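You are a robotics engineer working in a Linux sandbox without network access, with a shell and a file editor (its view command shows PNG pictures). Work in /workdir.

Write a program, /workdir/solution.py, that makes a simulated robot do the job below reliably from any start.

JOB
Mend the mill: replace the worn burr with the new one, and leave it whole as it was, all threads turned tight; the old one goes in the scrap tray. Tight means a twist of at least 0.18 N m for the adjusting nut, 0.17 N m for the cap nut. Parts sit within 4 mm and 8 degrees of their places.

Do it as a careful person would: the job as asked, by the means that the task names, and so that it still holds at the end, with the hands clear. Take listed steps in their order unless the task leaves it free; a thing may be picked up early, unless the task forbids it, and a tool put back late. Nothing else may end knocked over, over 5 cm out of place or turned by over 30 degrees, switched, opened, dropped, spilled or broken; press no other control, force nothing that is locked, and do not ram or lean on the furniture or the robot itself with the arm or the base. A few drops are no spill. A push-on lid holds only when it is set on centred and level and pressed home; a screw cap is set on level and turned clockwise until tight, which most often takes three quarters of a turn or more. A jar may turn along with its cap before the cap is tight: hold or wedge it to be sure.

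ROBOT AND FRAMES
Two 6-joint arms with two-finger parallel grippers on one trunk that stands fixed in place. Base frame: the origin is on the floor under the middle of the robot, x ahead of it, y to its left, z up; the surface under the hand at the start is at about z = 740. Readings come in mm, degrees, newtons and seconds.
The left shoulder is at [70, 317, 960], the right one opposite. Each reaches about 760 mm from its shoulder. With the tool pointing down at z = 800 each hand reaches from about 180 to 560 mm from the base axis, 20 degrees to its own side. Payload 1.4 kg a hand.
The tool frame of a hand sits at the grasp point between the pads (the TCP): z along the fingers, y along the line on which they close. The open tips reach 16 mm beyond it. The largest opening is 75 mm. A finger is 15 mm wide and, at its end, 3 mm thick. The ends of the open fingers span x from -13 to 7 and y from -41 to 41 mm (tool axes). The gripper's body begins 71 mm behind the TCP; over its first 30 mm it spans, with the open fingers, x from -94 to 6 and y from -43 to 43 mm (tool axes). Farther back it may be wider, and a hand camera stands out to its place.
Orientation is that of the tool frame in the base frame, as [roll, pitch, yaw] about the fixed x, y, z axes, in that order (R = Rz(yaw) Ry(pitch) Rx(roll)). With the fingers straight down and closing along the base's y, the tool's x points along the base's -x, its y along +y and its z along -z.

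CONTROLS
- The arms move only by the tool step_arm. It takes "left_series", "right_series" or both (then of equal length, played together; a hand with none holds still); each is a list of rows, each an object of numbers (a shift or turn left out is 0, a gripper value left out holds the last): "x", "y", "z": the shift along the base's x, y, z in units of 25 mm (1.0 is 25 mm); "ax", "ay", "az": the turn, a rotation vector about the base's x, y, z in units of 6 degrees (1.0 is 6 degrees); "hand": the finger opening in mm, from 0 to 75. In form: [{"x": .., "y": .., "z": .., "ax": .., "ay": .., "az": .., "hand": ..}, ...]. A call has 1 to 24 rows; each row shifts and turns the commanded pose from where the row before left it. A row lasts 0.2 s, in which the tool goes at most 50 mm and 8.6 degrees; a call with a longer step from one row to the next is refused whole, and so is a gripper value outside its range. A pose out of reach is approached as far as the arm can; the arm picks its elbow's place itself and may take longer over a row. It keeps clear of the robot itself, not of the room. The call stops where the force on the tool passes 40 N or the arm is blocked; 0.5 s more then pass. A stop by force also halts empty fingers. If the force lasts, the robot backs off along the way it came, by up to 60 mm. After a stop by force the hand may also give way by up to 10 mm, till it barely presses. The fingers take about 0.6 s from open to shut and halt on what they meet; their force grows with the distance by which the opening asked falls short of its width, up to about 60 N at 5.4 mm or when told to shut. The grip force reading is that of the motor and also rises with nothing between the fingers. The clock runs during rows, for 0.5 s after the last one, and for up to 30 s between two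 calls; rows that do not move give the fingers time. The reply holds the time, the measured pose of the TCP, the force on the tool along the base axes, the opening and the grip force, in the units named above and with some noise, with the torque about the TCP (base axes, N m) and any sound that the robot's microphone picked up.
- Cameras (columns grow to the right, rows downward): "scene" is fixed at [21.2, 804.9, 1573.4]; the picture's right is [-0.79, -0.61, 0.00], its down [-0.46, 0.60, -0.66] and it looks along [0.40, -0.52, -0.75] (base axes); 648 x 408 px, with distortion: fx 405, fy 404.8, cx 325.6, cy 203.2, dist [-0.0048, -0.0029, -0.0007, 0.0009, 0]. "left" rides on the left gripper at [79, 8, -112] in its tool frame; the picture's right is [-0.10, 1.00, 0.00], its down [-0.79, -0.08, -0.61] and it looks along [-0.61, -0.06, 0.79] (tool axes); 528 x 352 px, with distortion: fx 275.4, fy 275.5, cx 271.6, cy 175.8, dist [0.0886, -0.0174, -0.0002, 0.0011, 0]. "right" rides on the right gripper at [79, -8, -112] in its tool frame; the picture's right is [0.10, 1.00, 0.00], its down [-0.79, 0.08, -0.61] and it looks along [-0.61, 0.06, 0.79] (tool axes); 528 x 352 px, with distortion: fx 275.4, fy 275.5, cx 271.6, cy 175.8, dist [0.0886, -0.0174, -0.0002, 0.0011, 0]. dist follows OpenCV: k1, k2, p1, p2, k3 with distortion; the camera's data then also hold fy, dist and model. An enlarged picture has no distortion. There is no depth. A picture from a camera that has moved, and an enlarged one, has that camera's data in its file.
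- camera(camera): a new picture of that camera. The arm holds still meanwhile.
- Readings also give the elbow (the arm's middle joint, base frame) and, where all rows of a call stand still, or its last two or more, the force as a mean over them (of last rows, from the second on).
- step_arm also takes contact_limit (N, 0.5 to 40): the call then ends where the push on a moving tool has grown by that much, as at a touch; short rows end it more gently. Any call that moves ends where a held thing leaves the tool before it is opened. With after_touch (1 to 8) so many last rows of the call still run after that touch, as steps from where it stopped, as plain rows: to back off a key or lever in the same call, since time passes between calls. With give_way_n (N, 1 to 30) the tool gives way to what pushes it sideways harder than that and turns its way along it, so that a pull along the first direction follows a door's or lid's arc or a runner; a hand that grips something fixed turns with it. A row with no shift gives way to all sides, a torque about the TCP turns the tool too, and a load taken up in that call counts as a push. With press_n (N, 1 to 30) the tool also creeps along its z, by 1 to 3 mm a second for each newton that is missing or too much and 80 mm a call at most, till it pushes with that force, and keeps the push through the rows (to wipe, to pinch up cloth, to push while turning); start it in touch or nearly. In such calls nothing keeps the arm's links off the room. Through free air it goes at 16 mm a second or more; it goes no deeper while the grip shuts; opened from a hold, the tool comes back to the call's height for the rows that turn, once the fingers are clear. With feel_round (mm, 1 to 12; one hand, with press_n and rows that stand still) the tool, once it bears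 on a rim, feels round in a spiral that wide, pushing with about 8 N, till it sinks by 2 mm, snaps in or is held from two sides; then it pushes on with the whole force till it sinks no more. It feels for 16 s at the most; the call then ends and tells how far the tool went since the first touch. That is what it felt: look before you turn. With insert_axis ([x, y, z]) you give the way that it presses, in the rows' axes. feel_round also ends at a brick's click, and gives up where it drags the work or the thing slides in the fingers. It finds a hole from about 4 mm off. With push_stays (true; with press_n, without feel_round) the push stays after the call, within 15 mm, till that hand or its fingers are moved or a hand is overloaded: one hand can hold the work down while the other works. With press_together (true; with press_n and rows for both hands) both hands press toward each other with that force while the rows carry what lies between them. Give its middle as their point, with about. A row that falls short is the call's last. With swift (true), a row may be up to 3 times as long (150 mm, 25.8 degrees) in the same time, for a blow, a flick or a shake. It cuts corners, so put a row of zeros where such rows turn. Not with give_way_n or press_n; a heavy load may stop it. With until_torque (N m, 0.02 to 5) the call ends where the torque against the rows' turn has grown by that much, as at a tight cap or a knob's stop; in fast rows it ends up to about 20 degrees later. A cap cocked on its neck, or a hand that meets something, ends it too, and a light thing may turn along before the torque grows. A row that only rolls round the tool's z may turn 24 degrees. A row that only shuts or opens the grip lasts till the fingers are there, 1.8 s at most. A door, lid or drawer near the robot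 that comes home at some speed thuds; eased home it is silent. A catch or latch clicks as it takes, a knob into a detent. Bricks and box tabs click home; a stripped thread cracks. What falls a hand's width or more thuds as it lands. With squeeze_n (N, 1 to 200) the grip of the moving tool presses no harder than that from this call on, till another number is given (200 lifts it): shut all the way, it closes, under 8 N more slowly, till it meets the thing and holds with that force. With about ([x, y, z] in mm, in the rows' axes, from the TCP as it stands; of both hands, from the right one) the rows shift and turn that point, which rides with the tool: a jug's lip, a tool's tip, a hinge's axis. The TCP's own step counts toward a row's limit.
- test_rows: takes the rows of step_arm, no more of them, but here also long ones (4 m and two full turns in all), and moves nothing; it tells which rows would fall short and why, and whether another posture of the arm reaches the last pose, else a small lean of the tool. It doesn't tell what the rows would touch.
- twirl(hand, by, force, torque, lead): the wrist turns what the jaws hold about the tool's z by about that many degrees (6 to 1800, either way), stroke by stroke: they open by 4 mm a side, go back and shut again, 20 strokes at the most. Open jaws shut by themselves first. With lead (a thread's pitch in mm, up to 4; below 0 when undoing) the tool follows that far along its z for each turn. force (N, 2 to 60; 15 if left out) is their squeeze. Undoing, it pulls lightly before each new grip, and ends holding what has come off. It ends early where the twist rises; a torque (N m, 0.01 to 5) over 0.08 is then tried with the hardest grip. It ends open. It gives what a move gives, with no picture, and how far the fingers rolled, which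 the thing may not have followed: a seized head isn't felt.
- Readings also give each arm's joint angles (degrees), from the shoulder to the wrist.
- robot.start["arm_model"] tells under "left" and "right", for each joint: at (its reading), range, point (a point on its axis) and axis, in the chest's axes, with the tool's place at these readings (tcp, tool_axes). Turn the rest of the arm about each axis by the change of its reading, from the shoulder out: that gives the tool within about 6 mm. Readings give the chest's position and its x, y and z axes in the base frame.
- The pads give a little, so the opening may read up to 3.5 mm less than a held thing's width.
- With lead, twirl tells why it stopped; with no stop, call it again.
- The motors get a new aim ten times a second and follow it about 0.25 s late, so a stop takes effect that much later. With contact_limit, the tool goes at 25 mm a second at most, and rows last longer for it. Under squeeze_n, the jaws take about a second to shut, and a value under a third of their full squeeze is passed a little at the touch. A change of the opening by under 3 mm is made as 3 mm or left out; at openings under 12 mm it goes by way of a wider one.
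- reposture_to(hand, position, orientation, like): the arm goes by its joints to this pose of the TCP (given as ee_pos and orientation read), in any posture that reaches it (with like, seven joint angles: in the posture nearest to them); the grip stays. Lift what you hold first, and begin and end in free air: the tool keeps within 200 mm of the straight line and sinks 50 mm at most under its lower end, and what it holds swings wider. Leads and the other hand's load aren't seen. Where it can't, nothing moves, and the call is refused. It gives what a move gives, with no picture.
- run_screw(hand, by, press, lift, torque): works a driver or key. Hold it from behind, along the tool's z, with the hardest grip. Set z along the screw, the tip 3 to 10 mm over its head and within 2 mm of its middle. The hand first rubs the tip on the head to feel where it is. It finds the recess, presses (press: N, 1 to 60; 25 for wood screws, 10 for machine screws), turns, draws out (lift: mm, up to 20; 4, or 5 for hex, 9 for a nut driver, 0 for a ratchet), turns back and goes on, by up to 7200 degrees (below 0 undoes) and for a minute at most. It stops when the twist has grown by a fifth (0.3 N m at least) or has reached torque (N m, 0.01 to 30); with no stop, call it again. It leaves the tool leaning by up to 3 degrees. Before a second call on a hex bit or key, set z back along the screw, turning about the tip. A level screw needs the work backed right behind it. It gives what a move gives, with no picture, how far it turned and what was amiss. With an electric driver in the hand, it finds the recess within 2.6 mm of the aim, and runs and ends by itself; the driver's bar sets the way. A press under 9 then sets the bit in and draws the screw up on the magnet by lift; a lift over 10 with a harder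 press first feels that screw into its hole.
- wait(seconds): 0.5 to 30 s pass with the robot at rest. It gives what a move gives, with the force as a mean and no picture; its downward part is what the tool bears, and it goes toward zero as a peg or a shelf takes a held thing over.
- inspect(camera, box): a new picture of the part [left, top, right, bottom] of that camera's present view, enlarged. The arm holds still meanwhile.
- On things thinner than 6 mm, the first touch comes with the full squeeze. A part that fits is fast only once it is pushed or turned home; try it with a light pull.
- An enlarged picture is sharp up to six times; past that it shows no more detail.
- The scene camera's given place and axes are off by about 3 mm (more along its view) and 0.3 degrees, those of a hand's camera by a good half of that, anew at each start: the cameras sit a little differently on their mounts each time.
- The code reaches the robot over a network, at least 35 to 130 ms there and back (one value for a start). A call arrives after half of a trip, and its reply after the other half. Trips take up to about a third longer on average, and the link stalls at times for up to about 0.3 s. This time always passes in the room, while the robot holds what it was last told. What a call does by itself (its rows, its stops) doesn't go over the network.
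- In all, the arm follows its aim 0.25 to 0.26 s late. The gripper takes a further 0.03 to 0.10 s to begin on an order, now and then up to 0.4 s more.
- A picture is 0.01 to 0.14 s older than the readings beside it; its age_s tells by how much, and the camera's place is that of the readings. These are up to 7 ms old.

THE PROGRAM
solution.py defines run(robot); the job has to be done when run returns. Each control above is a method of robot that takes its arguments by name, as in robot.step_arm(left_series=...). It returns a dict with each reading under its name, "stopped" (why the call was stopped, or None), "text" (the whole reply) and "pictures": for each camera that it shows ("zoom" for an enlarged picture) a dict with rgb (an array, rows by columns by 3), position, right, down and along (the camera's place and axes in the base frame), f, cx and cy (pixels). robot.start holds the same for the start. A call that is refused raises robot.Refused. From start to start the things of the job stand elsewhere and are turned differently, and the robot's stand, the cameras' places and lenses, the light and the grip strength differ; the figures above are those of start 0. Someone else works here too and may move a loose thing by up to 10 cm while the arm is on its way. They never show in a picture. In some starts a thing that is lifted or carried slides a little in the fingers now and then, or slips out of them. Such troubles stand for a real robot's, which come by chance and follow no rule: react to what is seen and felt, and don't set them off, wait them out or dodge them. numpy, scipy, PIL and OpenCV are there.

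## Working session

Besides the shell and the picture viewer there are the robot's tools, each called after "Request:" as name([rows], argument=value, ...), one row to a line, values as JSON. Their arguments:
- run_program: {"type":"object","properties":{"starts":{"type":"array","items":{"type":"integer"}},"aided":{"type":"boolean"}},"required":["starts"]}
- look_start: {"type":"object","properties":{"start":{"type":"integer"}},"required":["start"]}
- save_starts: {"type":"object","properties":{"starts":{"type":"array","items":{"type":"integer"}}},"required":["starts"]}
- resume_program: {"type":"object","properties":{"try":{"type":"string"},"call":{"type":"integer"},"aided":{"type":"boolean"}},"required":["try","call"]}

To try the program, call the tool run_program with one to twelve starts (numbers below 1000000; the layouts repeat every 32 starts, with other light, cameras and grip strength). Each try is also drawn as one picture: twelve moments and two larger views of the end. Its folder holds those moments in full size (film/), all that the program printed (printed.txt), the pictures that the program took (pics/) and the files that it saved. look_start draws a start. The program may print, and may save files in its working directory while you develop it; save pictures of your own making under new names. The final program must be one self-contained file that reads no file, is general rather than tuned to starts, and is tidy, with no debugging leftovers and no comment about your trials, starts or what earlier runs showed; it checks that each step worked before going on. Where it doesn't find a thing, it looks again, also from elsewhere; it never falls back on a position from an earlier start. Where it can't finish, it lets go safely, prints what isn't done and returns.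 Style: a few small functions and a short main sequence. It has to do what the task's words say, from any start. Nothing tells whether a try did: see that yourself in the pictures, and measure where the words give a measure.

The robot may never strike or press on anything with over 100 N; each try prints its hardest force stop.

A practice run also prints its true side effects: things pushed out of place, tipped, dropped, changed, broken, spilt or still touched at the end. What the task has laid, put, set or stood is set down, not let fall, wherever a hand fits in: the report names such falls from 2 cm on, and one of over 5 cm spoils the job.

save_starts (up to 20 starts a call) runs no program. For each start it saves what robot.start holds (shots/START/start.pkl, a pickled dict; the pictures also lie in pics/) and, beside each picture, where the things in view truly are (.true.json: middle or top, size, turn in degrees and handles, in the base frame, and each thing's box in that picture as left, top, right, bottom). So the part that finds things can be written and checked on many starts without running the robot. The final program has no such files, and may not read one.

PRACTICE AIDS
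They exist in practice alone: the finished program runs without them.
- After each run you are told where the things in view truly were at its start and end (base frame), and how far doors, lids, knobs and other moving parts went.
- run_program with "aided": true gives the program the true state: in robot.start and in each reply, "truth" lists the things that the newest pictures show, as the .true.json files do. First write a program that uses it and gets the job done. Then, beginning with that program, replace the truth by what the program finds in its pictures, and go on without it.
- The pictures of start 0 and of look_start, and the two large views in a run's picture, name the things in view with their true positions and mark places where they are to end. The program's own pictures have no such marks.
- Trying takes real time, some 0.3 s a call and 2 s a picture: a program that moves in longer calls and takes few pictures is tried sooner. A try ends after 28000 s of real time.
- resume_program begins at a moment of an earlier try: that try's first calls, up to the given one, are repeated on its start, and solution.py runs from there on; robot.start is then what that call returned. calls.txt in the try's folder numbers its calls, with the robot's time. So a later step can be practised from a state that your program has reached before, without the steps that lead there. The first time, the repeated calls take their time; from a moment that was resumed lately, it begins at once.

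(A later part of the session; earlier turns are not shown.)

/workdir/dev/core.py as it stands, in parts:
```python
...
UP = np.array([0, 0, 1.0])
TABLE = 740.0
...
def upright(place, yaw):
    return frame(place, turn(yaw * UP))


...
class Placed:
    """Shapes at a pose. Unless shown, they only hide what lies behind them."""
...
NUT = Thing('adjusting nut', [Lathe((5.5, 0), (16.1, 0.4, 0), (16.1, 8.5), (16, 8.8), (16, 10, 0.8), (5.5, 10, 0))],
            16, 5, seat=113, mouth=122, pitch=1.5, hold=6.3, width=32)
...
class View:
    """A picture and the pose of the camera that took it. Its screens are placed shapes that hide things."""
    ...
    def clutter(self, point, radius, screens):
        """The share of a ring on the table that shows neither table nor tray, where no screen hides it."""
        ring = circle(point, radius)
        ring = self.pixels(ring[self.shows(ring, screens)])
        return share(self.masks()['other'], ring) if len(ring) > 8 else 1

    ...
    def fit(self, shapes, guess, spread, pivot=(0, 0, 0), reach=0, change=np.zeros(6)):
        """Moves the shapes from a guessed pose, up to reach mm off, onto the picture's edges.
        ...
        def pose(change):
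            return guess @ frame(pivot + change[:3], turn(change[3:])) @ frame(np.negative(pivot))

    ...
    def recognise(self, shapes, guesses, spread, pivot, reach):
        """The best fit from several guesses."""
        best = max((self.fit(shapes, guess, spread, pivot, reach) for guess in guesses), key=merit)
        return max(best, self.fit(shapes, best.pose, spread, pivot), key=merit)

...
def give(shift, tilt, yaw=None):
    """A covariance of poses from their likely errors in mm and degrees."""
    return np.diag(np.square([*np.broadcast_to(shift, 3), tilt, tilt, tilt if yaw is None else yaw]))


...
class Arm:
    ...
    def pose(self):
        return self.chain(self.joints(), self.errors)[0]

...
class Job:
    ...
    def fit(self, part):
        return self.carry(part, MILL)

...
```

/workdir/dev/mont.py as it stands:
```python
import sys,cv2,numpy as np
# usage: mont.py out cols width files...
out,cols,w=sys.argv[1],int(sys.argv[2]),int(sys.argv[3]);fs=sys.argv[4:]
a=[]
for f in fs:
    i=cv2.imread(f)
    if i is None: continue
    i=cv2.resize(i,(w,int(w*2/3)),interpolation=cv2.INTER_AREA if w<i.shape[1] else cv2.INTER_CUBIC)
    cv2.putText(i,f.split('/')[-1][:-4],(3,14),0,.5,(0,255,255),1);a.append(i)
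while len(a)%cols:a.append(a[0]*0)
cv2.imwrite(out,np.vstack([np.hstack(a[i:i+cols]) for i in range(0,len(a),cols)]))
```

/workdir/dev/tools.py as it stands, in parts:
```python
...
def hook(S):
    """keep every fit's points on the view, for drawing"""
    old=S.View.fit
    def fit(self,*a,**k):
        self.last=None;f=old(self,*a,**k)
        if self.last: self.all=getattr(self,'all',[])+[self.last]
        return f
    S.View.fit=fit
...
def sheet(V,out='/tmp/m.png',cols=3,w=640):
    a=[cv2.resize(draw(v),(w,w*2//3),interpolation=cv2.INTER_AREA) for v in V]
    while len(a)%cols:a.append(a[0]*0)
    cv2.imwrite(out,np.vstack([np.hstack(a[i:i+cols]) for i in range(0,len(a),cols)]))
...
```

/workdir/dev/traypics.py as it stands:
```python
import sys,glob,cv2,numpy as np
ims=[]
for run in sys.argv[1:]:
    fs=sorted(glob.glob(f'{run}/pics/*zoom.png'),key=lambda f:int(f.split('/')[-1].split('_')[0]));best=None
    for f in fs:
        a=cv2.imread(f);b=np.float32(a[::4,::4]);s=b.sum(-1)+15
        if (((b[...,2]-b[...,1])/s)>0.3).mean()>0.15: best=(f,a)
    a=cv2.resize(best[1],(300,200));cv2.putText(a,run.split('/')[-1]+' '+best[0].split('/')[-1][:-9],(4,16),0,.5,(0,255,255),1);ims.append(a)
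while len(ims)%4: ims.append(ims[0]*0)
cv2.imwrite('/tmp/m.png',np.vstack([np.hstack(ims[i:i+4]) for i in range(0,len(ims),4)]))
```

Request:
run_program(starts=[236,237,238,239,240,241,242,243,244,245,246,247])

```text
start 236: the program ran to its end; ended at 2049 s after 1421 calls; force stops 0; side effects: none; picture: runs/054_start236/film.png
truly, at the start (base frame, mm): coffee mill middle [487.0, 140.0, 822.0], turned -169.0 degrees; grounds drawer middle [484.0, 156.0, 772.0], turned -169.0 degrees; burr middle [620.0, 86.0, 753.0], turned -86.0 degrees; copper hopper cover middle [487.0, 140.0, 865.0], turned -169.0 degrees; crank handle middle [443.0, 132.0, 901.0], turned -169.0 degrees; cap nut middle [487.0, 140.0, 903.0], turned -169.0 degrees; scrap tray middle [590.0, -110.0, 751.0], turned -90.0 degrees; leaflet middle [838.0, 229.0, 873.0], turned -77.0 degrees
truly, at the end (base frame, mm): coffee mill middle [487.0, 141.0, 822.0], turned -169.0 degrees; grounds drawer middle [484.0, 156.0, 772.0], turned -169.0 degrees; copper hopper cover middle [487.0, 140.0, 865.0], turned -169.0 degrees; crank handle middle [443.0, 134.0, 901.0], turned -171.0 degrees; cap nut middle [487.0, 141.0, 903.0], turned -73.0 degrees; worn burr middle [595.0, -111.0, 757.0], turned 134.0 degrees; scrap top [590.0, -110.0, 744.0], turned -90.0 degrees

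start 237: the program ran to its end; ended at 1798 s after 1338 calls; force stops 0; side effects: none; picture: runs/054_start237/film.png
truly, at the start (base frame, mm): coffee mill middle [490.0, 133.0, 822.0], turned -91.0 degrees; grounds drawer middle [474.0, 134.0, 772.0], turned -91.0 degrees; burr middle [324.0, -46.0, 753.0], turned -56.0 degrees; copper hopper cover middle [490.0, 133.0, 865.0], turned -91.0 degrees; crank handle middle [489.0, 89.0, 901.0], turned -91.0 degrees; cap nut middle [490.0, 133.0, 903.0], turned -91.0 degrees; scrap top [490.0, -260.0, 744.0], turned -90.0 degrees; scrap tray middle [490.0, -260.0, 751.0], turned -90.0 degrees; leaflet middle [695.0, -87.0, 873.0], turned -89.0 degrees
truly, at the end (base frame, mm): coffee mill middle [489.0, 133.0, 822.0], turned -91.0 degrees; grounds drawer middle [473.0, 134.0, 772.0], turned -91.0 degrees; copper hopper cover middle [489.0, 133.0, 865.0], turned -92.0 degrees; crank handle middle [486.0, 89.0, 901.0], turned -95.0 degrees; cap nut middle [489.0, 133.0, 903.0], turned 6.0 degrees; worn burr middle [494.0, -264.0, 757.0], turned -177.0 degrees; scrap top [490.0, -260.0, 744.0], turned -90.0 degrees; scrap tray middle [490.0, -260.0, 751.0], turned -90.0 degrees

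start 238: the program ran to its end; ended at 1756 s after 1227 calls; force stops 0; side effects: none; picture: runs/054_start238/film.png
truly, at the start (base frame, mm): coffee mill middle [427.0, 182.0, 822.0], turned -64.0 degrees; grounds drawer middle [412.0, 175.0, 772.0], turned -64.0 degrees; burr middle [417.0, 31.0, 753.0], turned -149.0 degrees; copper hopper cover middle [427.0, 182.0, 865.0], turned -64.0 degrees; crank handle middle [446.0, 142.0, 901.0], turned -64.0 degrees; cap nut middle [427.0, 182.0, 903.0], turned -64.0 degrees; scrap tray middle [524.0, -142.0, 751.0], turned 93.0 degrees; leaflet middle [731.0, -34.0, 873.0], turned -83.0 degrees
truly, at the end (base frame, mm): coffee mill middle [427.0, 182.0, 822.0], turned -64.0 degrees; grounds drawer middle [412.0, 175.0, 772.0], turned -64.0 degrees; copper hopper cover middle [426.0, 182.0, 865.0], turned -64.0 degrees; crank handle middle [446.0, 142.0, 901.0], turned -65.0 degrees; cap nut middle [427.0, 182.0, 903.0], turned 34.0 degrees; worn burr middle [513.0, -146.0, 757.0], turned -124.0 degrees; scrap top [524.0, -142.0, 744.0], turned 93.0 degrees

start 239: the program ran to its end; ended at 1834 s after 1269 calls; force stops 0; side effects: none; picture: runs/054_start239/film.png
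truly, at the start (base frame, mm): coffee mill middle [349.0, 124.0, 822.0], turned -91.0 degrees; grounds drawer middle [333.0, 125.0, 772.0], turned -91.0 degrees; burr middle [525.0, -97.0, 753.0], turned 147.0 degrees; copper hopper cover middle [349.0, 124.0, 865.0], turned -91.0 degrees; crank handle middle [348.0, 80.0, 901.0], turned -91.0 degrees; cap nut middle [349.0, 124.0, 903.0], turned -91.0 degrees; scrap top [272.0, -134.0, 744.0], turned 83.0 degrees; scrap tray middle [272.0, -134.0, 751.0], turned 83.0 degrees; leaflet middle [703.0, 73.0, 873.0], turned -88.0 degrees
truly, at the end (base frame, mm): coffee mill middle [349.0, 124.0, 822.0], turned -91.0 degrees; grounds drawer middle [333.0, 125.0, 772.0], turned -91.0 degrees; copper hopper cover middle [349.0, 125.0, 865.0], turned -92.0 degrees; crank handle middle [347.0, 80.0, 901.0], turned -92.0 degrees; cap nut middle [349.0, 124.0, 903.0], turned 3.0 degrees; worn burr middle [273.0, -126.0, 757.0], turned -124.0 degrees; scrap top [272.0, -134.0, 744.0], turned 83.0 degrees; scrap tray middle [272.0, -134.0, 751.0], turned 83.0 degrees

start 240: the program ran to its end; ended at 1440 s after 1119 calls; force stops 0; side effects: none; picture: runs/054_start240/film.png
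truly, at the start (base frame, mm): coffee mill middle [399.0, 109.0, 822.0], turned -148.0 degrees; grounds drawer middle [390.0, 123.0, 772.0], turned -148.0 degrees; burr middle [221.0, 36.0, 753.0], turned -25.0 degrees; copper hopper cover middle [399.0, 109.0, 865.0], turned -148.0 degrees; crank handle middle [361.0, 86.0, 901.0], turned -148.0 degrees; cap nut middle [399.0, 109.0, 903.0], turned -148.0 degrees; scrap top [440.0, -110.0, 744.0], turned -90.0 degrees; scrap tray middle [440.0, -110.0, 751.0], turned -90.0 degrees; leaflet middle [694.0, 295.0, 873.0], turned -96.0 degrees
truly, at the end (base frame, mm): coffee mill middle [399.0, 109.0, 822.0], turned -148.0 degrees; grinding ring middle [399.0, 109.0, 824.0], turned -148.0 degrees; spacer sleeve middle [399.0, 109.0, 848.0], turned -148.0 degrees; copper hopper cover middle [346.0, 534.0, 755.0], turned -78.0 degrees; crank handle middle [362.0, 418.0, 760.0], turned -159.0 degrees; adjusting nut middle [399.0, 109.0, 867.0], turned -31.0 degrees; cap nut middle [435.0, 322.0, 750.0], turned -40.0 degrees; worn burr middle [399.0, 109.0, 831.0], turned -148.0 degrees; scrap top [440.0, -110.0, 744.0], turned -90.0 degrees
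Another go: stopped in row 2 (left hand): the held thing left the tool; the commanded pose is now the measured one.
Another go: no arm can stand the fallen adjusting nut up.
Stopped: the adjusting nut is nowhere to be seen. Not done: remove the adjusting nut, remove the spacer, scrap the worn burr, fit the new burr, fit the spacer, fit the adjusting nut, tighten the adjusting nut, fit the cover, fit the crank, point the crank, fit the cap nut, lock the cap nut

start 241: the program ran to its end; ended at 1920 s after 1362 calls; force stops 0; side effects: none; picture: runs/054_start241/film.png
truly, at the start (base frame, mm): coffee mill middle [532.0, 166.0, 822.0], turned -106.0 degrees; grounds drawer middle [517.0, 171.0, 772.0], turned -106.0 degrees; burr middle [448.0, -80.0, 753.0], turned 49.0 degrees; copper hopper cover middle [532.0, 166.0, 865.0], turned -106.0 degrees; crank handle middle [520.0, 123.0, 901.0], turned -107.0 degrees; cap nut middle [532.0, 166.0, 903.0], turned -106.0 degrees; scrap top [614.0, -93.0, 744.0], turned 169.0 degrees; scrap tray middle [614.0, -93.0, 751.0], turned 169.0 degrees
truly, at the end (base frame, mm): coffee mill middle [532.0, 166.0, 822.0], turned -107.0 degrees; grounds drawer middle [517.0, 171.0, 772.0], turned -107.0 degrees; copper hopper cover middle [532.0, 166.0, 865.0], turned -106.0 degrees; crank handle middle [519.0, 123.0, 901.0], turned -108.0 degrees; cap nut middle [532.0, 166.0, 903.0], turned -105.0 degrees; worn burr middle [618.0, -99.0, 757.0], turned -156.0 degrees; scrap top [614.0, -93.0, 744.0], turned 169.0 degrees

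start 242: the program ran to its end; ended at 1782 s after 1284 calls; force stops 0; side effects: none; picture: runs/054_start242/film.png
truly, at the start (base frame, mm): coffee mill middle [359.0, 217.0, 822.0], turned -105.0 degrees; grounds drawer middle [344.0, 221.0, 772.0], turned -105.0 degrees; burr middle [524.0, 118.0, 753.0], turned 64.0 degrees; copper hopper cover middle [359.0, 217.0, 865.0], turned -105.0 degrees; crank handle middle [348.0, 174.0, 901.0], turned -105.0 degrees; cap nut middle [359.0, 217.0, 903.0], turned -105.0 degrees; scrap top [494.0, 3.0, 744.0], turned 72.0 degrees; leaflet middle [687.0, 137.0, 873.0], turned -91.0 degrees; scrap tray middle [494.0, 3.0, 751.0], turned 72.0 degrees
truly, at the end (base frame, mm): coffee mill middle [359.0, 217.0, 822.0], turned -105.0 degrees; grounds drawer middle [344.0, 221.0, 772.0], turned -105.0 degrees; copper hopper cover middle [359.0, 216.0, 865.0], turned -104.0 degrees; crank handle middle [348.0, 174.0, 901.0], turned -105.0 degrees; cap nut middle [359.0, 217.0, 903.0], turned -3.0 degrees

start 243: the program ran to its end; ended at 1866 s after 1257 calls; force stops 0; side effects: none; picture: runs/054_start243/film.png
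truly, at the start (base frame, mm): coffee mill middle [464.0, 142.0, 822.0], turned -62.0 degrees; grounds drawer middle [450.0, 134.0, 772.0], turned -62.0 degrees; burr middle [314.0, 214.0, 753.0], turned 62.0 degrees; copper hopper cover middle [464.0, 142.0, 865.0], turned -62.0 degrees; crank handle middle [485.0, 102.0, 901.0], turned -62.0 degrees; cap nut middle [464.0, 142.0, 903.0], turned -62.0 degrees; scrap top [382.0, -78.0, 744.0], turned 178.0 degrees; scrap tray middle [382.0, -78.0, 751.0], turned 178.0 degrees; leaflet middle [693.0, 108.0, 873.0], turned -88.0 degrees
truly, at the end (base frame, mm): coffee mill middle [464.0, 142.0, 822.0], turned -62.0 degrees; grounds drawer middle [450.0, 134.0, 772.0], turned -62.0 degrees; copper hopper cover middle [464.0, 142.0, 865.0], turned -64.0 degrees; crank handle middle [484.0, 102.0, 901.0], turned -63.0 degrees; cap nut middle [464.0, 142.0, 903.0], turned -74.0 degrees; worn burr middle [385.0, -74.0, 757.0], turned -91.0 degrees; scrap top [382.0, -78.0, 744.0], turned 178.0 degrees

start 244: the program ran to its end; ended at 1879 s after 1305 calls; force stops 0; side effects: none; picture: runs/054_start244/film.png
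truly, at the start (base frame, mm): coffee mill middle [394.0, -79.0, 822.0], turned -136.0 degrees; grounds drawer middle [383.0, -67.0, 772.0], turned -136.0 degrees; burr middle [467.0, -195.0, 753.0], turned -112.0 degrees; copper hopper cover middle [394.0, -79.0, 865.0], turned -136.0 degrees; crank handle middle [362.0, -110.0, 901.0], turned -136.0 degrees; cap nut middle [394.0, -79.0, 903.0], turned -136.0 degrees; scrap top [262.0, -303.0, 744.0], turned -63.0 degrees; scrap tray middle [262.0, -303.0, 751.0], turned -63.0 degrees; leaflet middle [644.0, -315.0, 873.0], turned -126.0 degrees
truly, at the end (base frame, mm): coffee mill middle [394.0, -79.0, 822.0], turned -136.0 degrees; grounds drawer middle [383.0, -67.0, 772.0], turned -136.0 degrees; copper hopper cover middle [395.0, -78.0, 865.0], turned -141.0 degrees; crank handle middle [362.0, -109.0, 901.0], turned -137.0 degrees; cap nut middle [394.0, -79.0, 903.0], turned 160.0 degrees; worn burr middle [265.0, -309.0, 757.0], turned -170.0 degrees; scrap top [262.0, -303.0, 744.0], turned -62.0 degrees; scrap tray middle [262.0, -303.0, 751.0], turned -62.0 degrees
Another go: the cover is not where it should be.

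start 245: the program ran to its end; ended at 1919 s after 1334 calls; force stops 0; side effects: none; picture: runs/054_start245/film.png
truly, at the start (base frame, mm): coffee mill middle [420.0, 212.0, 822.0], turned -98.0 degrees; grounds drawer middle [404.0, 214.0, 772.0], turned -98.0 degrees; burr middle [489.0, 54.0, 753.0], turned -160.0 degrees; copper hopper cover middle [420.0, 212.0, 865.0], turned -98.0 degrees; crank handle middle [414.0, 168.0, 901.0], turned -98.0 degrees; cap nut middle [420.0, 212.0, 903.0], turned -98.0 degrees; scrap top [460.0, -170.0, 744.0], turned -95.0 degrees; scrap tray middle [460.0, -170.0, 751.0], turned -95.0 degrees; leaflet middle [693.0, 112.0, 873.0], turned -80.0 degrees
truly, at the end (base frame, mm): coffee mill middle [420.0, 212.0, 822.0], turned -98.0 degrees; grounds drawer middle [404.0, 214.0, 772.0], turned -98.0 degrees; copper hopper cover middle [420.0, 212.0, 865.0], turned -97.0 degrees; crank handle middle [414.0, 168.0, 901.0], turned -99.0 degrees; cap nut middle [420.0, 212.0, 903.0], turned 4.0 degrees; worn burr middle [464.0, -168.0, 757.0], turned -178.0 degrees; scrap top [460.0, -170.0, 744.0], turned -95.0 degrees

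start 246: the program ran to its end; ended at 1891 s after 1404 calls; force stops 0; side effects: none; picture: runs/054_start246/film.png
truly, at the start (base frame, mm): coffee mill middle [451.0, 75.0, 822.0], turned -52.0 degrees; grounds drawer middle [438.0, 65.0, 772.0], turned -52.0 degrees; burr middle [594.0, -1.0, 753.0], turned -152.0 degrees; copper hopper cover middle [451.0, 75.0, 865.0], turned -52.0 degrees; crank handle middle [478.0, 39.0, 901.0], turned -53.0 degrees; cap nut middle [451.0, 75.0, 903.0], turned -52.0 degrees; scrap top [494.0, -174.0, 744.0], turned 165.0 degrees; scrap tray middle [494.0, -174.0, 751.0], turned 165.0 degrees
truly, at the end (base frame, mm): coffee mill middle [451.0, 75.0, 822.0], turned -53.0 degrees; grounds drawer middle [438.0, 65.0, 772.0], turned -53.0 degrees; copper hopper cover middle [451.0, 75.0, 865.0], turned -51.0 degrees; crank handle middle [478.0, 40.0, 901.0], turned -53.0 degrees; cap nut middle [451.0, 75.0, 903.0], turned 33.0 degrees; worn burr middle [494.0, -176.0, 757.0], turned -97.0 degrees; scrap top [494.0, -174.0, 744.0], turned 165.0 degrees
Another go: the cap nut is not where it should be.

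start 247: the program ran to its end; ended at 1845 s after 1345 calls; force stops 0; side effects: none; picture: runs/054_start247/film.png
truly, at the start (base frame, mm): coffee mill middle [469.0, 211.0, 822.0], turned -173.0 degrees; grounds drawer middle [467.0, 227.0, 772.0], turned -173.0 degrees; burr middle [561.0, 58.0, 753.0], turned 17.0 degrees; copper hopper cover middle [469.0, 211.0, 865.0], turned -173.0 degrees; crank handle middle [425.0, 206.0, 901.0], turned -173.0 degrees; cap nut middle [469.0, 211.0, 903.0], turned -173.0 degrees; scrap tray middle [540.0, -110.0, 751.0], turned -90.0 degrees; leaflet middle [788.0, 105.0, 873.0], turned -79.0 degrees
truly, at the end (base frame, mm): coffee mill middle [469.0, 211.0, 822.0], turned -173.0 degrees; grounds drawer middle [467.0, 227.0, 772.0], turned -173.0 degrees; copper hopper cover middle [469.0, 211.0, 865.0], turned -175.0 degrees; crank handle middle [425.0, 207.0, 901.0], turned -175.0 degrees; cap nut middle [469.0, 211.0, 903.0], turned 120.0 degrees; worn burr middle [541.0, -118.0, 757.0], turned 114.0 degrees; scrap top [540.0, -110.0, 744.0], turned -90.0 degrees
```

```bash
cd /workdir; python3 dev/traypics.py runs/054_start242; cp /tmp/m.png /tmp/t.png; ls runs/054_start240/pics/*.png | awk -F/ '{printf "%s ", $NF}' | sed 's/.png//g; s/_zoom//g'; echo; grep -n -E "wait" runs/054_start240/calls.txt
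```

```text
000_left 000_right 000_scene 012_left 013 014 015 020 024 025_left 027 028 029 030 035 036_left 041 042_left 047 048_left 056_right 057 058 064 068 069_right 074 075_right 080 081_right 085 086_right 095 096 1000 1001 1002 1003 1007 1008_left 1009 1010 1011 1012 1013 1017 1018_left 1019 101 1020 1021 1022 1023 1024 1025 1032 1033_right 1034 1035 1036 1037 1045 1046_left 1047 1048 1049 1050 1054 1055_left 1056 1057 1061 1062_left 1063 1067 1068_left 1069 1070 1071 1072 1073 1077 1078_left 1079 1080 1081 1082 1083 1084 1085 1093 1094_right 1095 1096 109 1103 1104_left 1105 1106 1107 110 1114 1115_right 1116 1117 1121 1122_right 1123 1124 1128 1129_right 1130 1131 1135 1136_right 1137 1144 1145_left 1146 1147 1148 1149 1156 1157_right 1158 1159 1164 1165_right 1166 1167 1168 1172 1173_right 1177 1178_right 147 148 187 188 224 225 262 266 279 283 284 288 298 299 303 306 307 316 322 326 339 343 346 347 366 370 383 388 396 397 433 434 475 476 517 518 565 566_left 567 568 569 570 572 576 577_left 578 579 580 581 582 583 587 588_left 589 593 594_left 595 596 597 601 602_left 603 604 605 606 607 612 613_left 614 615 616 617 618 619 620 627 628_right 629 630 631 638 639_left 640 641 642 643 645 646 647 654 655_right 656 657 664 665_left 666 667 671 672_left 673 674 675 676 677 678 686 687_right 688 689 690 691 695 696_right 700 701_right 702 703 710 711_left 712 713 714 718 719_left 720 721 722 723 724 732 733_right 734 735 739 740_right 741 742 746 747_right 748 749 750 754 755_right 759 760_right 767 768_left 769 770 771 775 782 783_left 784 785 786 787 788 789 790 794 795_left 796 797 798 799 800 801 802 806 807_left 808 809 810 811 812 813 817 818_left 819 820 821 822 823 824 825 833 834_right 835 836 837 844 845_left 846 847 848 852 853_left 854 855 859 860_left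 861 865 866_left 867 868 869 870 875 876_left 877 878 879 880 881 888 889_right 890 891 892 899 900_left 901 902 903 910 911_right 912 913 914 918 919_right 921 922 926 927_right 928 929 933 934_right 941 942_left 943 944 945 946 947 954 955_right 956 957 961 962_right 963 964 968 969_right 973 974_right 981 982_left 983 984 985 986 988 989 990 994 995_left 996 997 998 999 
509:509 748.4 s wait
720:720 986.1 s wait
1115:1115 1436.8 s wait
```

View /tmp/t.png

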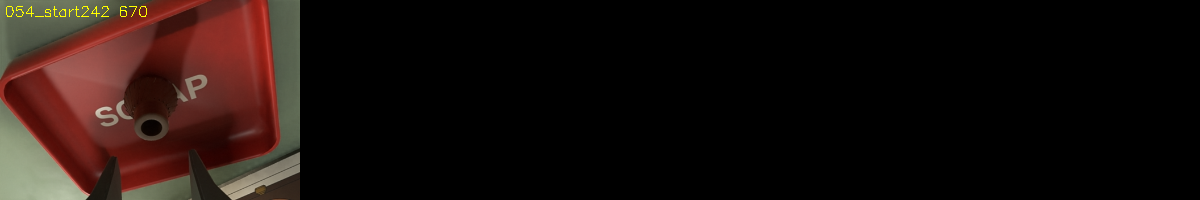

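```bash
cd /workdir; P=runs/054_start240/pics; sed -n 490,520p runs/054_start240/calls.txt | tr '\n' ';'; echo; sed -n 700,725p runs/054_start240/calls.txt | tr '\n' ';'; python3 dev/mont.py /tmp/m.png 5 360 $(for n in 517 518 565 566 567 568 569 570 572 576 577 578 579 580 581 582 583 588 589 594 595 596 597 602 603 ; do ls $P/${n}_*.png; done);  python3 dev/mont.py /tmp/m2.png 5 360 $(for n in 719 720 721 722 723 724 732 733 734 735 739 740 741 742 746 747 748 749 750 754 755 759 760 767 768 769 770 771 775 782; do ls $P/${n}_*.png; done)
```

```text
490 714.8 s step_arm;491 716.5 s step_arm;492 720.1 s step_arm;493 720.9 s step_arm;494 721.6 s step_arm;495 722.8 s step_arm;496 726.7 s step_arm;497 727.9 s step_arm;498 731.5 s step_arm;499 732.6 s step_arm;500 736.2 s step_arm;501 737.3 s step_arm;502 738.5 s step_arm;503 739.6 s step_arm;504 741.0 s step_arm;505 742.3 s step_arm;506 743.8 s step_arm;507 745.1 s step_arm;508 746.9 s step_arm;509 748.4 s wait;510 749.6 s step_arm;511 750.3 s step_arm;512 752.5 s step_arm;513 753.2 s step_arm;514 753.3 s inspect;515 753.6 s camera;516 753.8 s inspect;517 755.4 s inspect;518 756.9 s inspect;519 758.4 s inspect;520 760.0 s inspect;
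700 964.2 s step_arm;701 965.8 s step_arm;702 966.5 s step_arm;703 966.6 s inspect;704 966.6 s camera;705 967.5 s step_arm;706 968.2 s step_arm;707 969.0 s step_arm;708 969.7 s step_arm;709 972.5 s step_arm;710 973.2 s step_arm;711 973.3 s inspect;712 973.6 s camera;713 973.8 s inspect;714 975.5 s inspect;715 977.1 s inspect;716 979.5 s step_arm;717 980.5 s step_arm;718 981.2 s step_arm;719 981.3 s inspect;720 986.1 s wait;721 986.9 s step_arm;722 987.6 s step_arm;723 988.8 s step_arm;724 990.5 s step_arm;725 990.6 s inspect;
```

View /tmp/m.png

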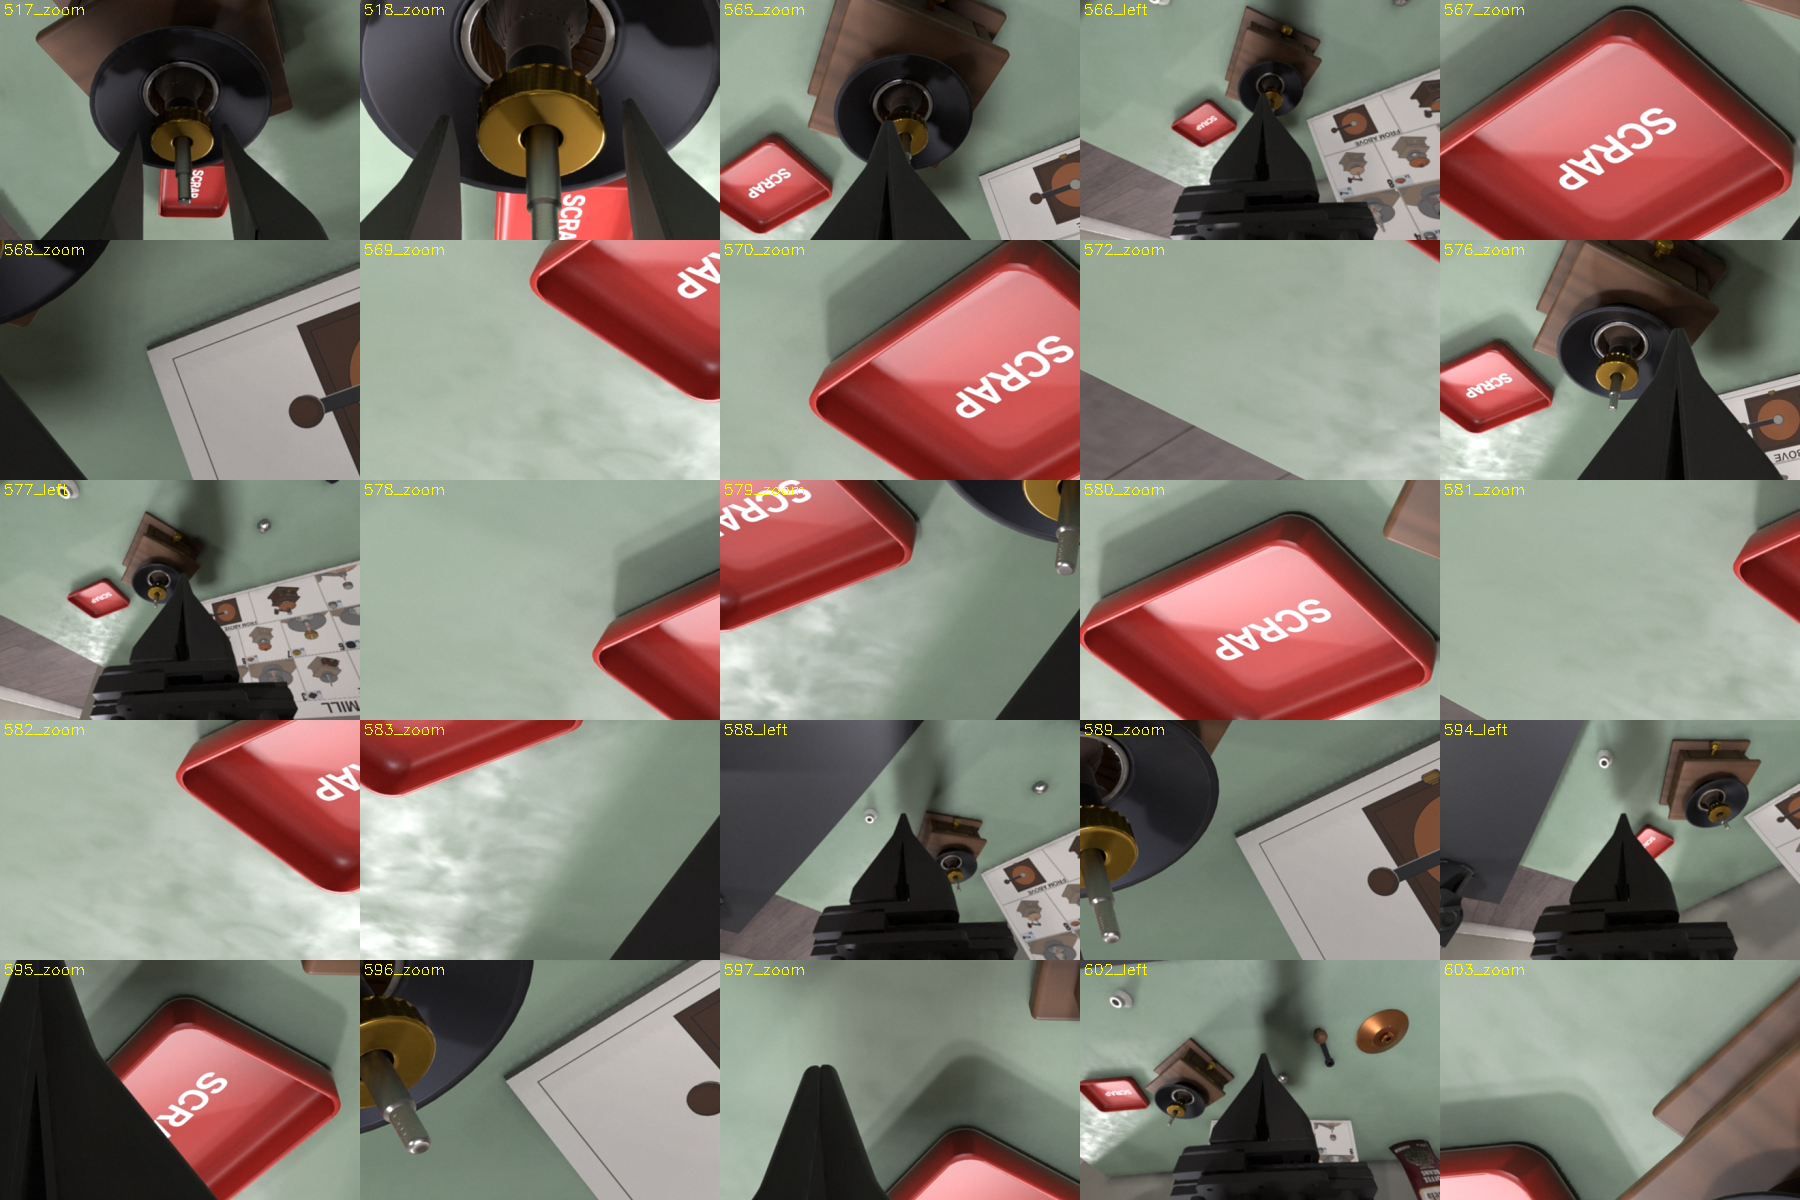

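View /tmp/m2.png

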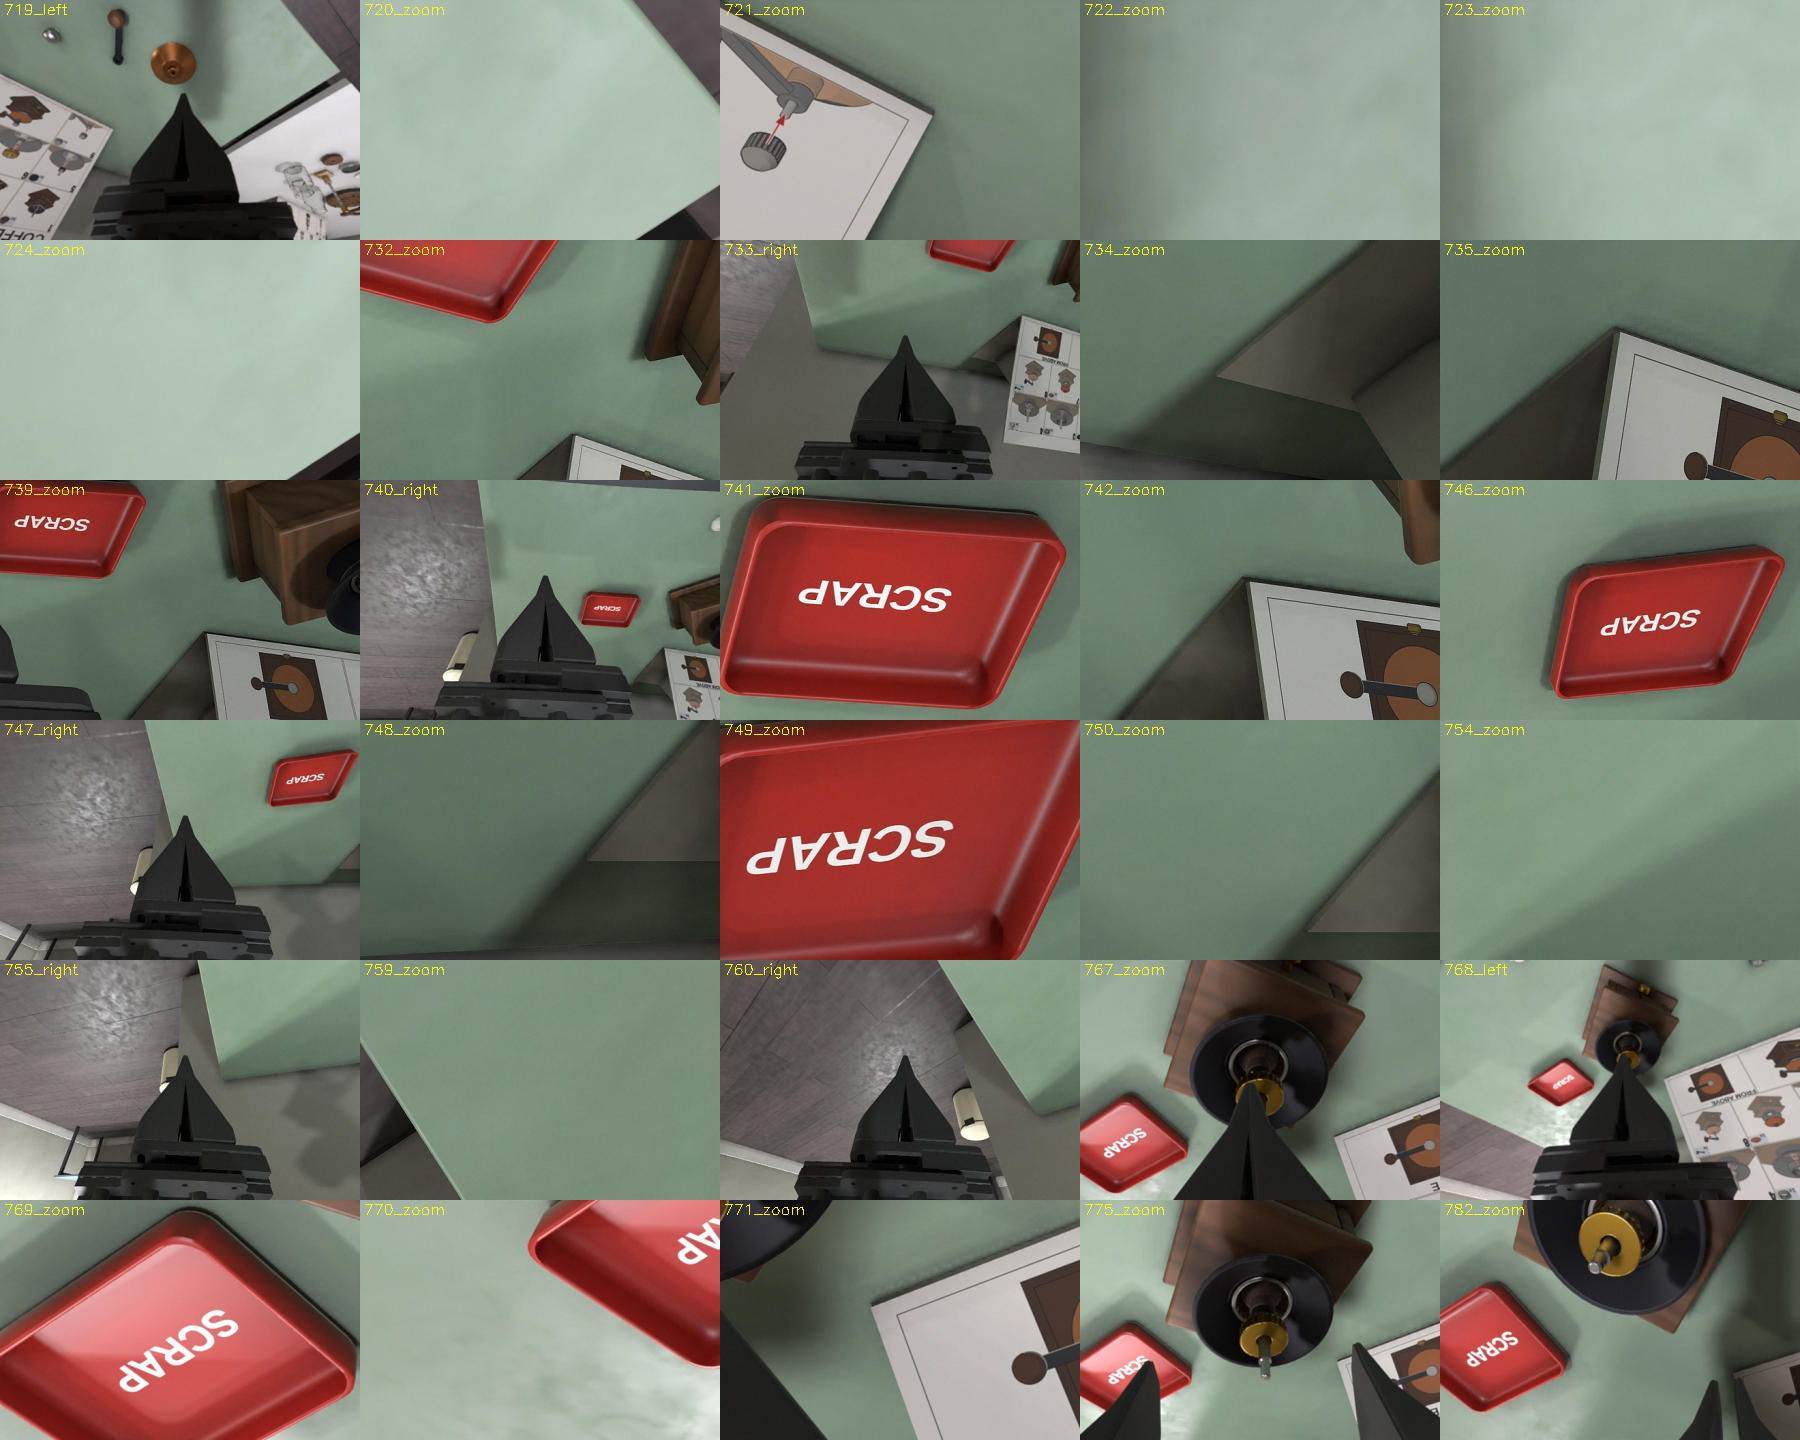

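```bash
cd /workdir; cat > /tmp/ff.py <<'E'
import sys,glob,json,cv2,numpy as np
sys.path.insert(0,'/workdir/dev')
import core;from core import *
import tools;tools.hook(core)
def load(f):
    p=json.load(open(f[:-4]+'.json'));p={k:(np.array(v) if isinstance(v,list) else v) for k,v in p.items()}
    p['rgb']=cv2.imread(f)[...,::-1].copy();return p
V=[]
for n in (769,770,771,567,570,580):
    v=View(load(f'runs/054_start240/pics/{n}_zoom.png'));p=v.picture
    c=v.size/2;ray=v.pose[:3,:3]@[(c[0]-p['cx'])/p['f'],(c[1]-p['cy'])/p['f'],1];eye=v.pose[:3,3]
    place=eye+ray*(TABLE+5-eye[2])/ray[2]-5*UP
    best=None
    for form in NUT.forms:
        g=[upright(place,y) for y in range(0,form.period or 1,12)]
        f=v.recognise(form.shapes,g,give((20,20,4),.5,10),form.middle,6+8)
        print(n,form.name,'q %.2f n %d'%(f.quality,f.count),f.pose[:3,3].round(),'clutter %.2f'%v.clutter(f.pose[:3,3],26,[Placed(form.shapes,f.pose)]))
        if best is None or f.quality>best[1].quality: best=(form,f)
    v.all=[];v.fit(best[0].shapes,best[1].pose,give(.1,.1),best[0].middle);V.append(v)
tools.sheet(V)
E
python3 /tmp/ff.py
```

```text
769 adjusting nut q 0.18 n 25 [ 446. -109.  739.] clutter 0.68
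769 fallen adjusting nut q 0.31 n 45 [436. -72. 739.] clutter 0.55
770 adjusting nut q 0.07 n 9 [ 439. -215.  740.] clutter 0.26
770 fallen adjusting nut q 0.10 n 12 [ 443. -206.  739.] clutter 0.28
771 adjusting nut q 0.18 n 24 [608. 108. 740.] clutter 0.50
771 fallen adjusting nut q 0.85 n 83 [606.  97. 733.] clutter 0.32
567 adjusting nut q 0.19 n 27 [ 447. -105.  741.] clutter 0.69
567 fallen adjusting nut q 0.30 n 43 [438. -70. 740.] clutter 0.53
570 adjusting nut q 0.22 n 30 [ 420. -129.  739.] clutter 0.35
570 fallen adjusting nut q 0.30 n 46 [ 417. -157.  741.] clutter 0.27
580 adjusting nut q 0.25 n 32 [432. -75. 741.] clutter 0.59
580 fallen adjusting nut q 0.29 n 37 [ 445. -102.  740.] clutter 0.84
```

View /tmp/m.png

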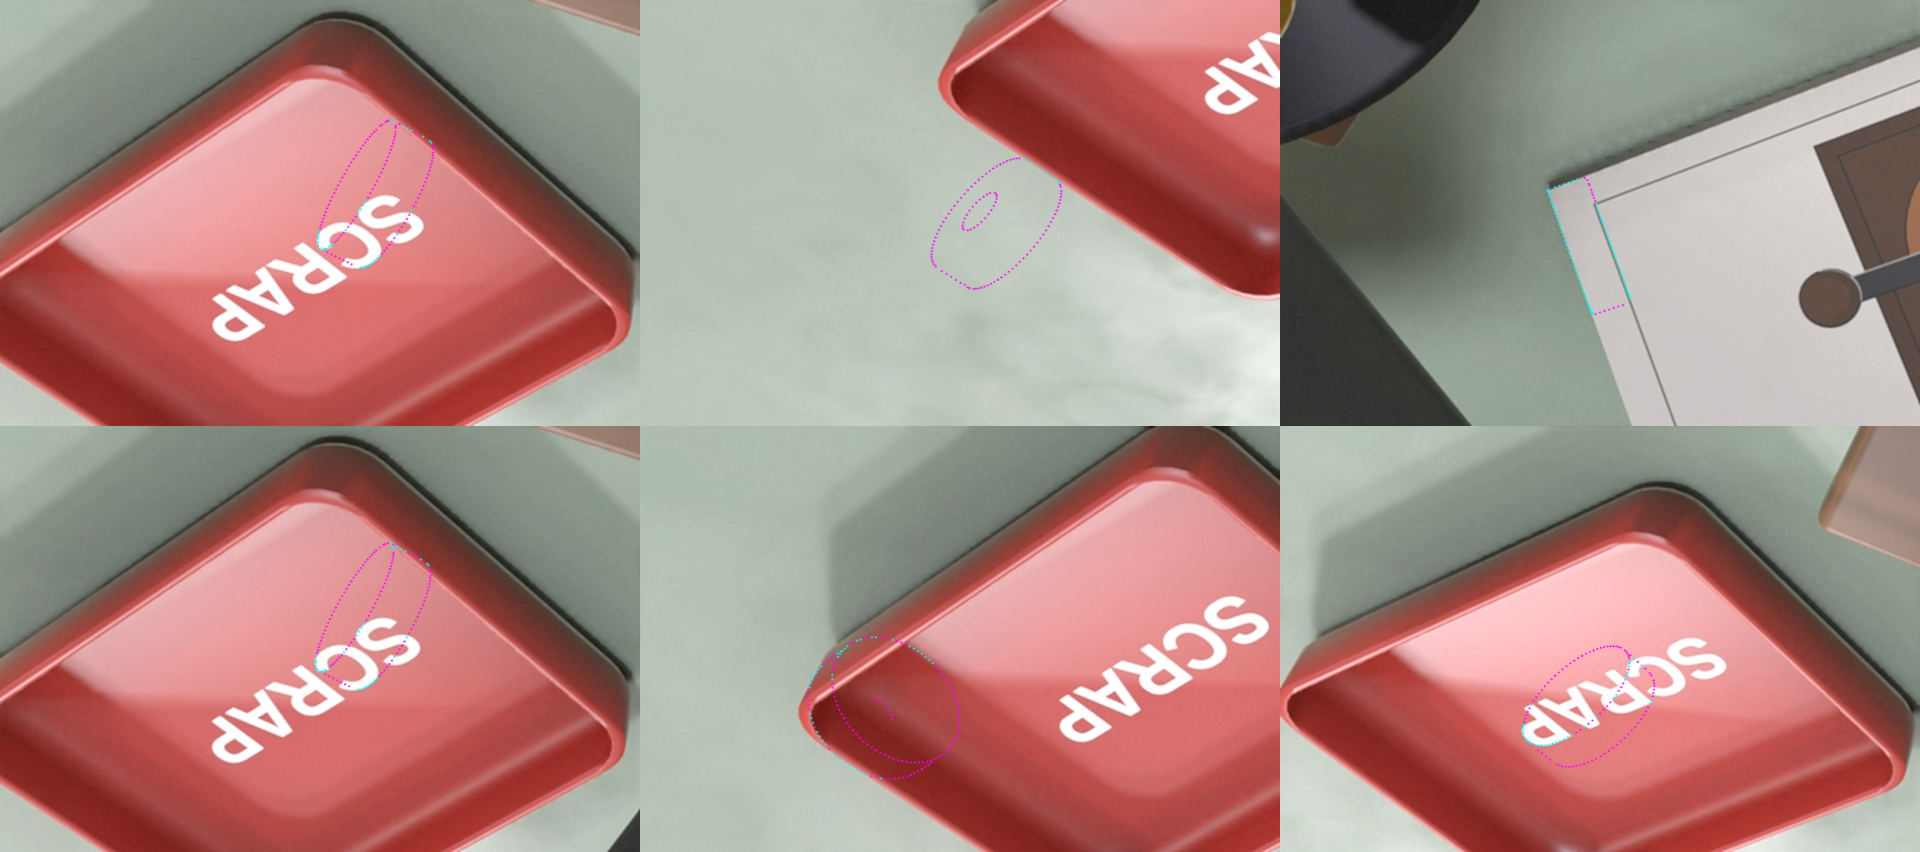

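```bash
cd /workdir; ls -la runs/*/fits.pkl | awk '{print $5/1e6, $9}' | head -80; ls /tmp/*.py; df -h /workdir | tail -1; nproc
```

```text
15.3064 runs/027_start0/fits.pkl
26.208 runs/027_start12/fits.pkl
16.4021 runs/027_start14/fits.pkl
19.6721 runs/027_start16/fits.pkl
24.0315 runs/027_start3/fits.pkl
24.0315 runs/027_start9/fits.pkl
149.558 runs/028_start14/fits.pkl
164.844 runs/029_start14/fits.pkl
224.869 runs/029_start9/fits.pkl
186.684 runs/030_start0/fits.pkl
195.434 runs/030_start11/fits.pkl
247.794 runs/030_start12/fits.pkl
197.59 runs/030_start14/fits.pkl
123.3 runs/030_start17/fits.pkl
187.76 runs/030_start20/fits.pkl
210.68 runs/030_start3/fits.pkl
189.944 runs/030_start9/fits.pkl
274.144 runs/031_start0/fits.pkl
174.718 runs/031_start11/fits.pkl
224.942 runs/031_start12/fits.pkl
123.422 runs/031_start16/fits.pkl
199.812 runs/031_start17/fits.pkl
217.289 runs/031_start22/fits.pkl
224.943 runs/031_start27/fits.pkl
363.784 runs/031_start3/fits.pkl
33.8671 runs/032_start22/fits.pkl
543.539 runs/033_start1/fits.pkl
281.976 runs/033_start14/fits.pkl
310.362 runs/033_start5/fits.pkl
387.157 runs/033_start9/fits.pkl
189.629 runs/035_start65/fits.pkl
353.093 runs/035_start69/fits.pkl
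197.656 runs/035_start70/fits.pkl
257.75 runs/035_start71/fits.pkl
210.397 runs/035_start72/fits.pkl
185.992 runs/035_start74/fits.pkl
204.228 runs/035_start77/fits.pkl
208.234 runs/035_start79/fits.pkl
187.824 runs/035_start82/fits.pkl
199.844 runs/035_start83/fits.pkl
218.423 runs/035_start85/fits.pkl
219.864 runs/035_start87/fits.pkl
225.209 runs/036_start114/fits.pkl
202.398 runs/036_start69/fits.pkl
208.198 runs/036_start71/fits.pkl
221.796 runs/036_start73/fits.pkl
386.498 runs/036_start84/fits.pkl
211.496 runs/036_start88/fits.pkl
218.046 runs/036_start89/fits.pkl
196.192 runs/036_start90/fits.pkl
204.177 runs/036_start92/fits.pkl
388.174 runs/036_start93/fits.pkl
198.755 runs/036_start94/fits.pkl
198.394 runs/036_start95/fits.pkl
198.368 runs/037_start100/fits.pkl
217.663 runs/037_start101/fits.pkl
203.474 runs/037_start102/fits.pkl
241.668 runs/037_start103/fits.pkl
659.844 runs/037_start104/fits.pkl
207.861 runs/037_start105/fits.pkl
215.473 runs/037_start106/fits.pkl
193.667 runs/037_start107/fits.pkl
240.344 runs/037_start108/fits.pkl
210.763 runs/037_start84/fits.pkl
209.285 runs/037_start93/fits.pkl
235.969 runs/037_start94/fits.pkl
9.82607 runs/038_start103/fits.pkl
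6303.46 runs/039_start104/fits.pkl
82.5271 runs/040_start104/fits.pkl
204.997 runs/041_start104/fits.pkl
27.3192 runs/045_start215/fits.pkl
0 runs/046_start0/fits.pkl
4.47452 runs/047_start215/fits.pkl
19.7602 runs/048_start215/fits.pkl
982.655 runs/049_start215/fits.pkl
139.33 runs/050_start215/fits.pkl
145.163 runs/052_start217/fits.pkl
105.538 runs/052_start228/fits.pkl
116.459 runs/052_start231/fits.pkl
115.751 runs/052_start234/fits.pkl
/tmp/a.py
/tmp/b.py
/tmp/b1.py
/tmp/b2.py
/tmp/b3.py
/tmp/b4.py
/tmp/b5.py
/tmp/c.py
/tmp/c1.py
/tmp/c2.py
/tmp/col.py
/tmp/depth.py
/tmp/e1.py
/tmp/e2.py
/tmp/e3.py
/tmp/e4.py
/tmp/e5.py
/tmp/e6.py
/tmp/ed1.py
/tmp/ed2.py
/tmp/edlib.py
/tmp/ev.py
/tmp/f17.py
/tmp/f17b.py
/tmp/f3.py
/tmp/ff.py
/tmp/fr.py
/tmp/fz.py
/tmp/hr.py
/tmp/hv.py
/tmp/kn.py
/tmp/ov.py
/tmp/p1.py
/tmp/p2.py
/tmp/p3.py
/tmp/p3b.py
/tmp/p4.py
/tmp/r.py
/tmp/rg.py
/tmp/rt.py
/tmp/s1.py
/tmp/st.py
/tmp/st2.py
/tmp/sv.py
/tmp/t.py
/tmp/t1.py
/tmp/t2.py
/tmp/t3.py
/tmp/t4.py
/dev/vda        252G   42G   40G  52% /
2
```

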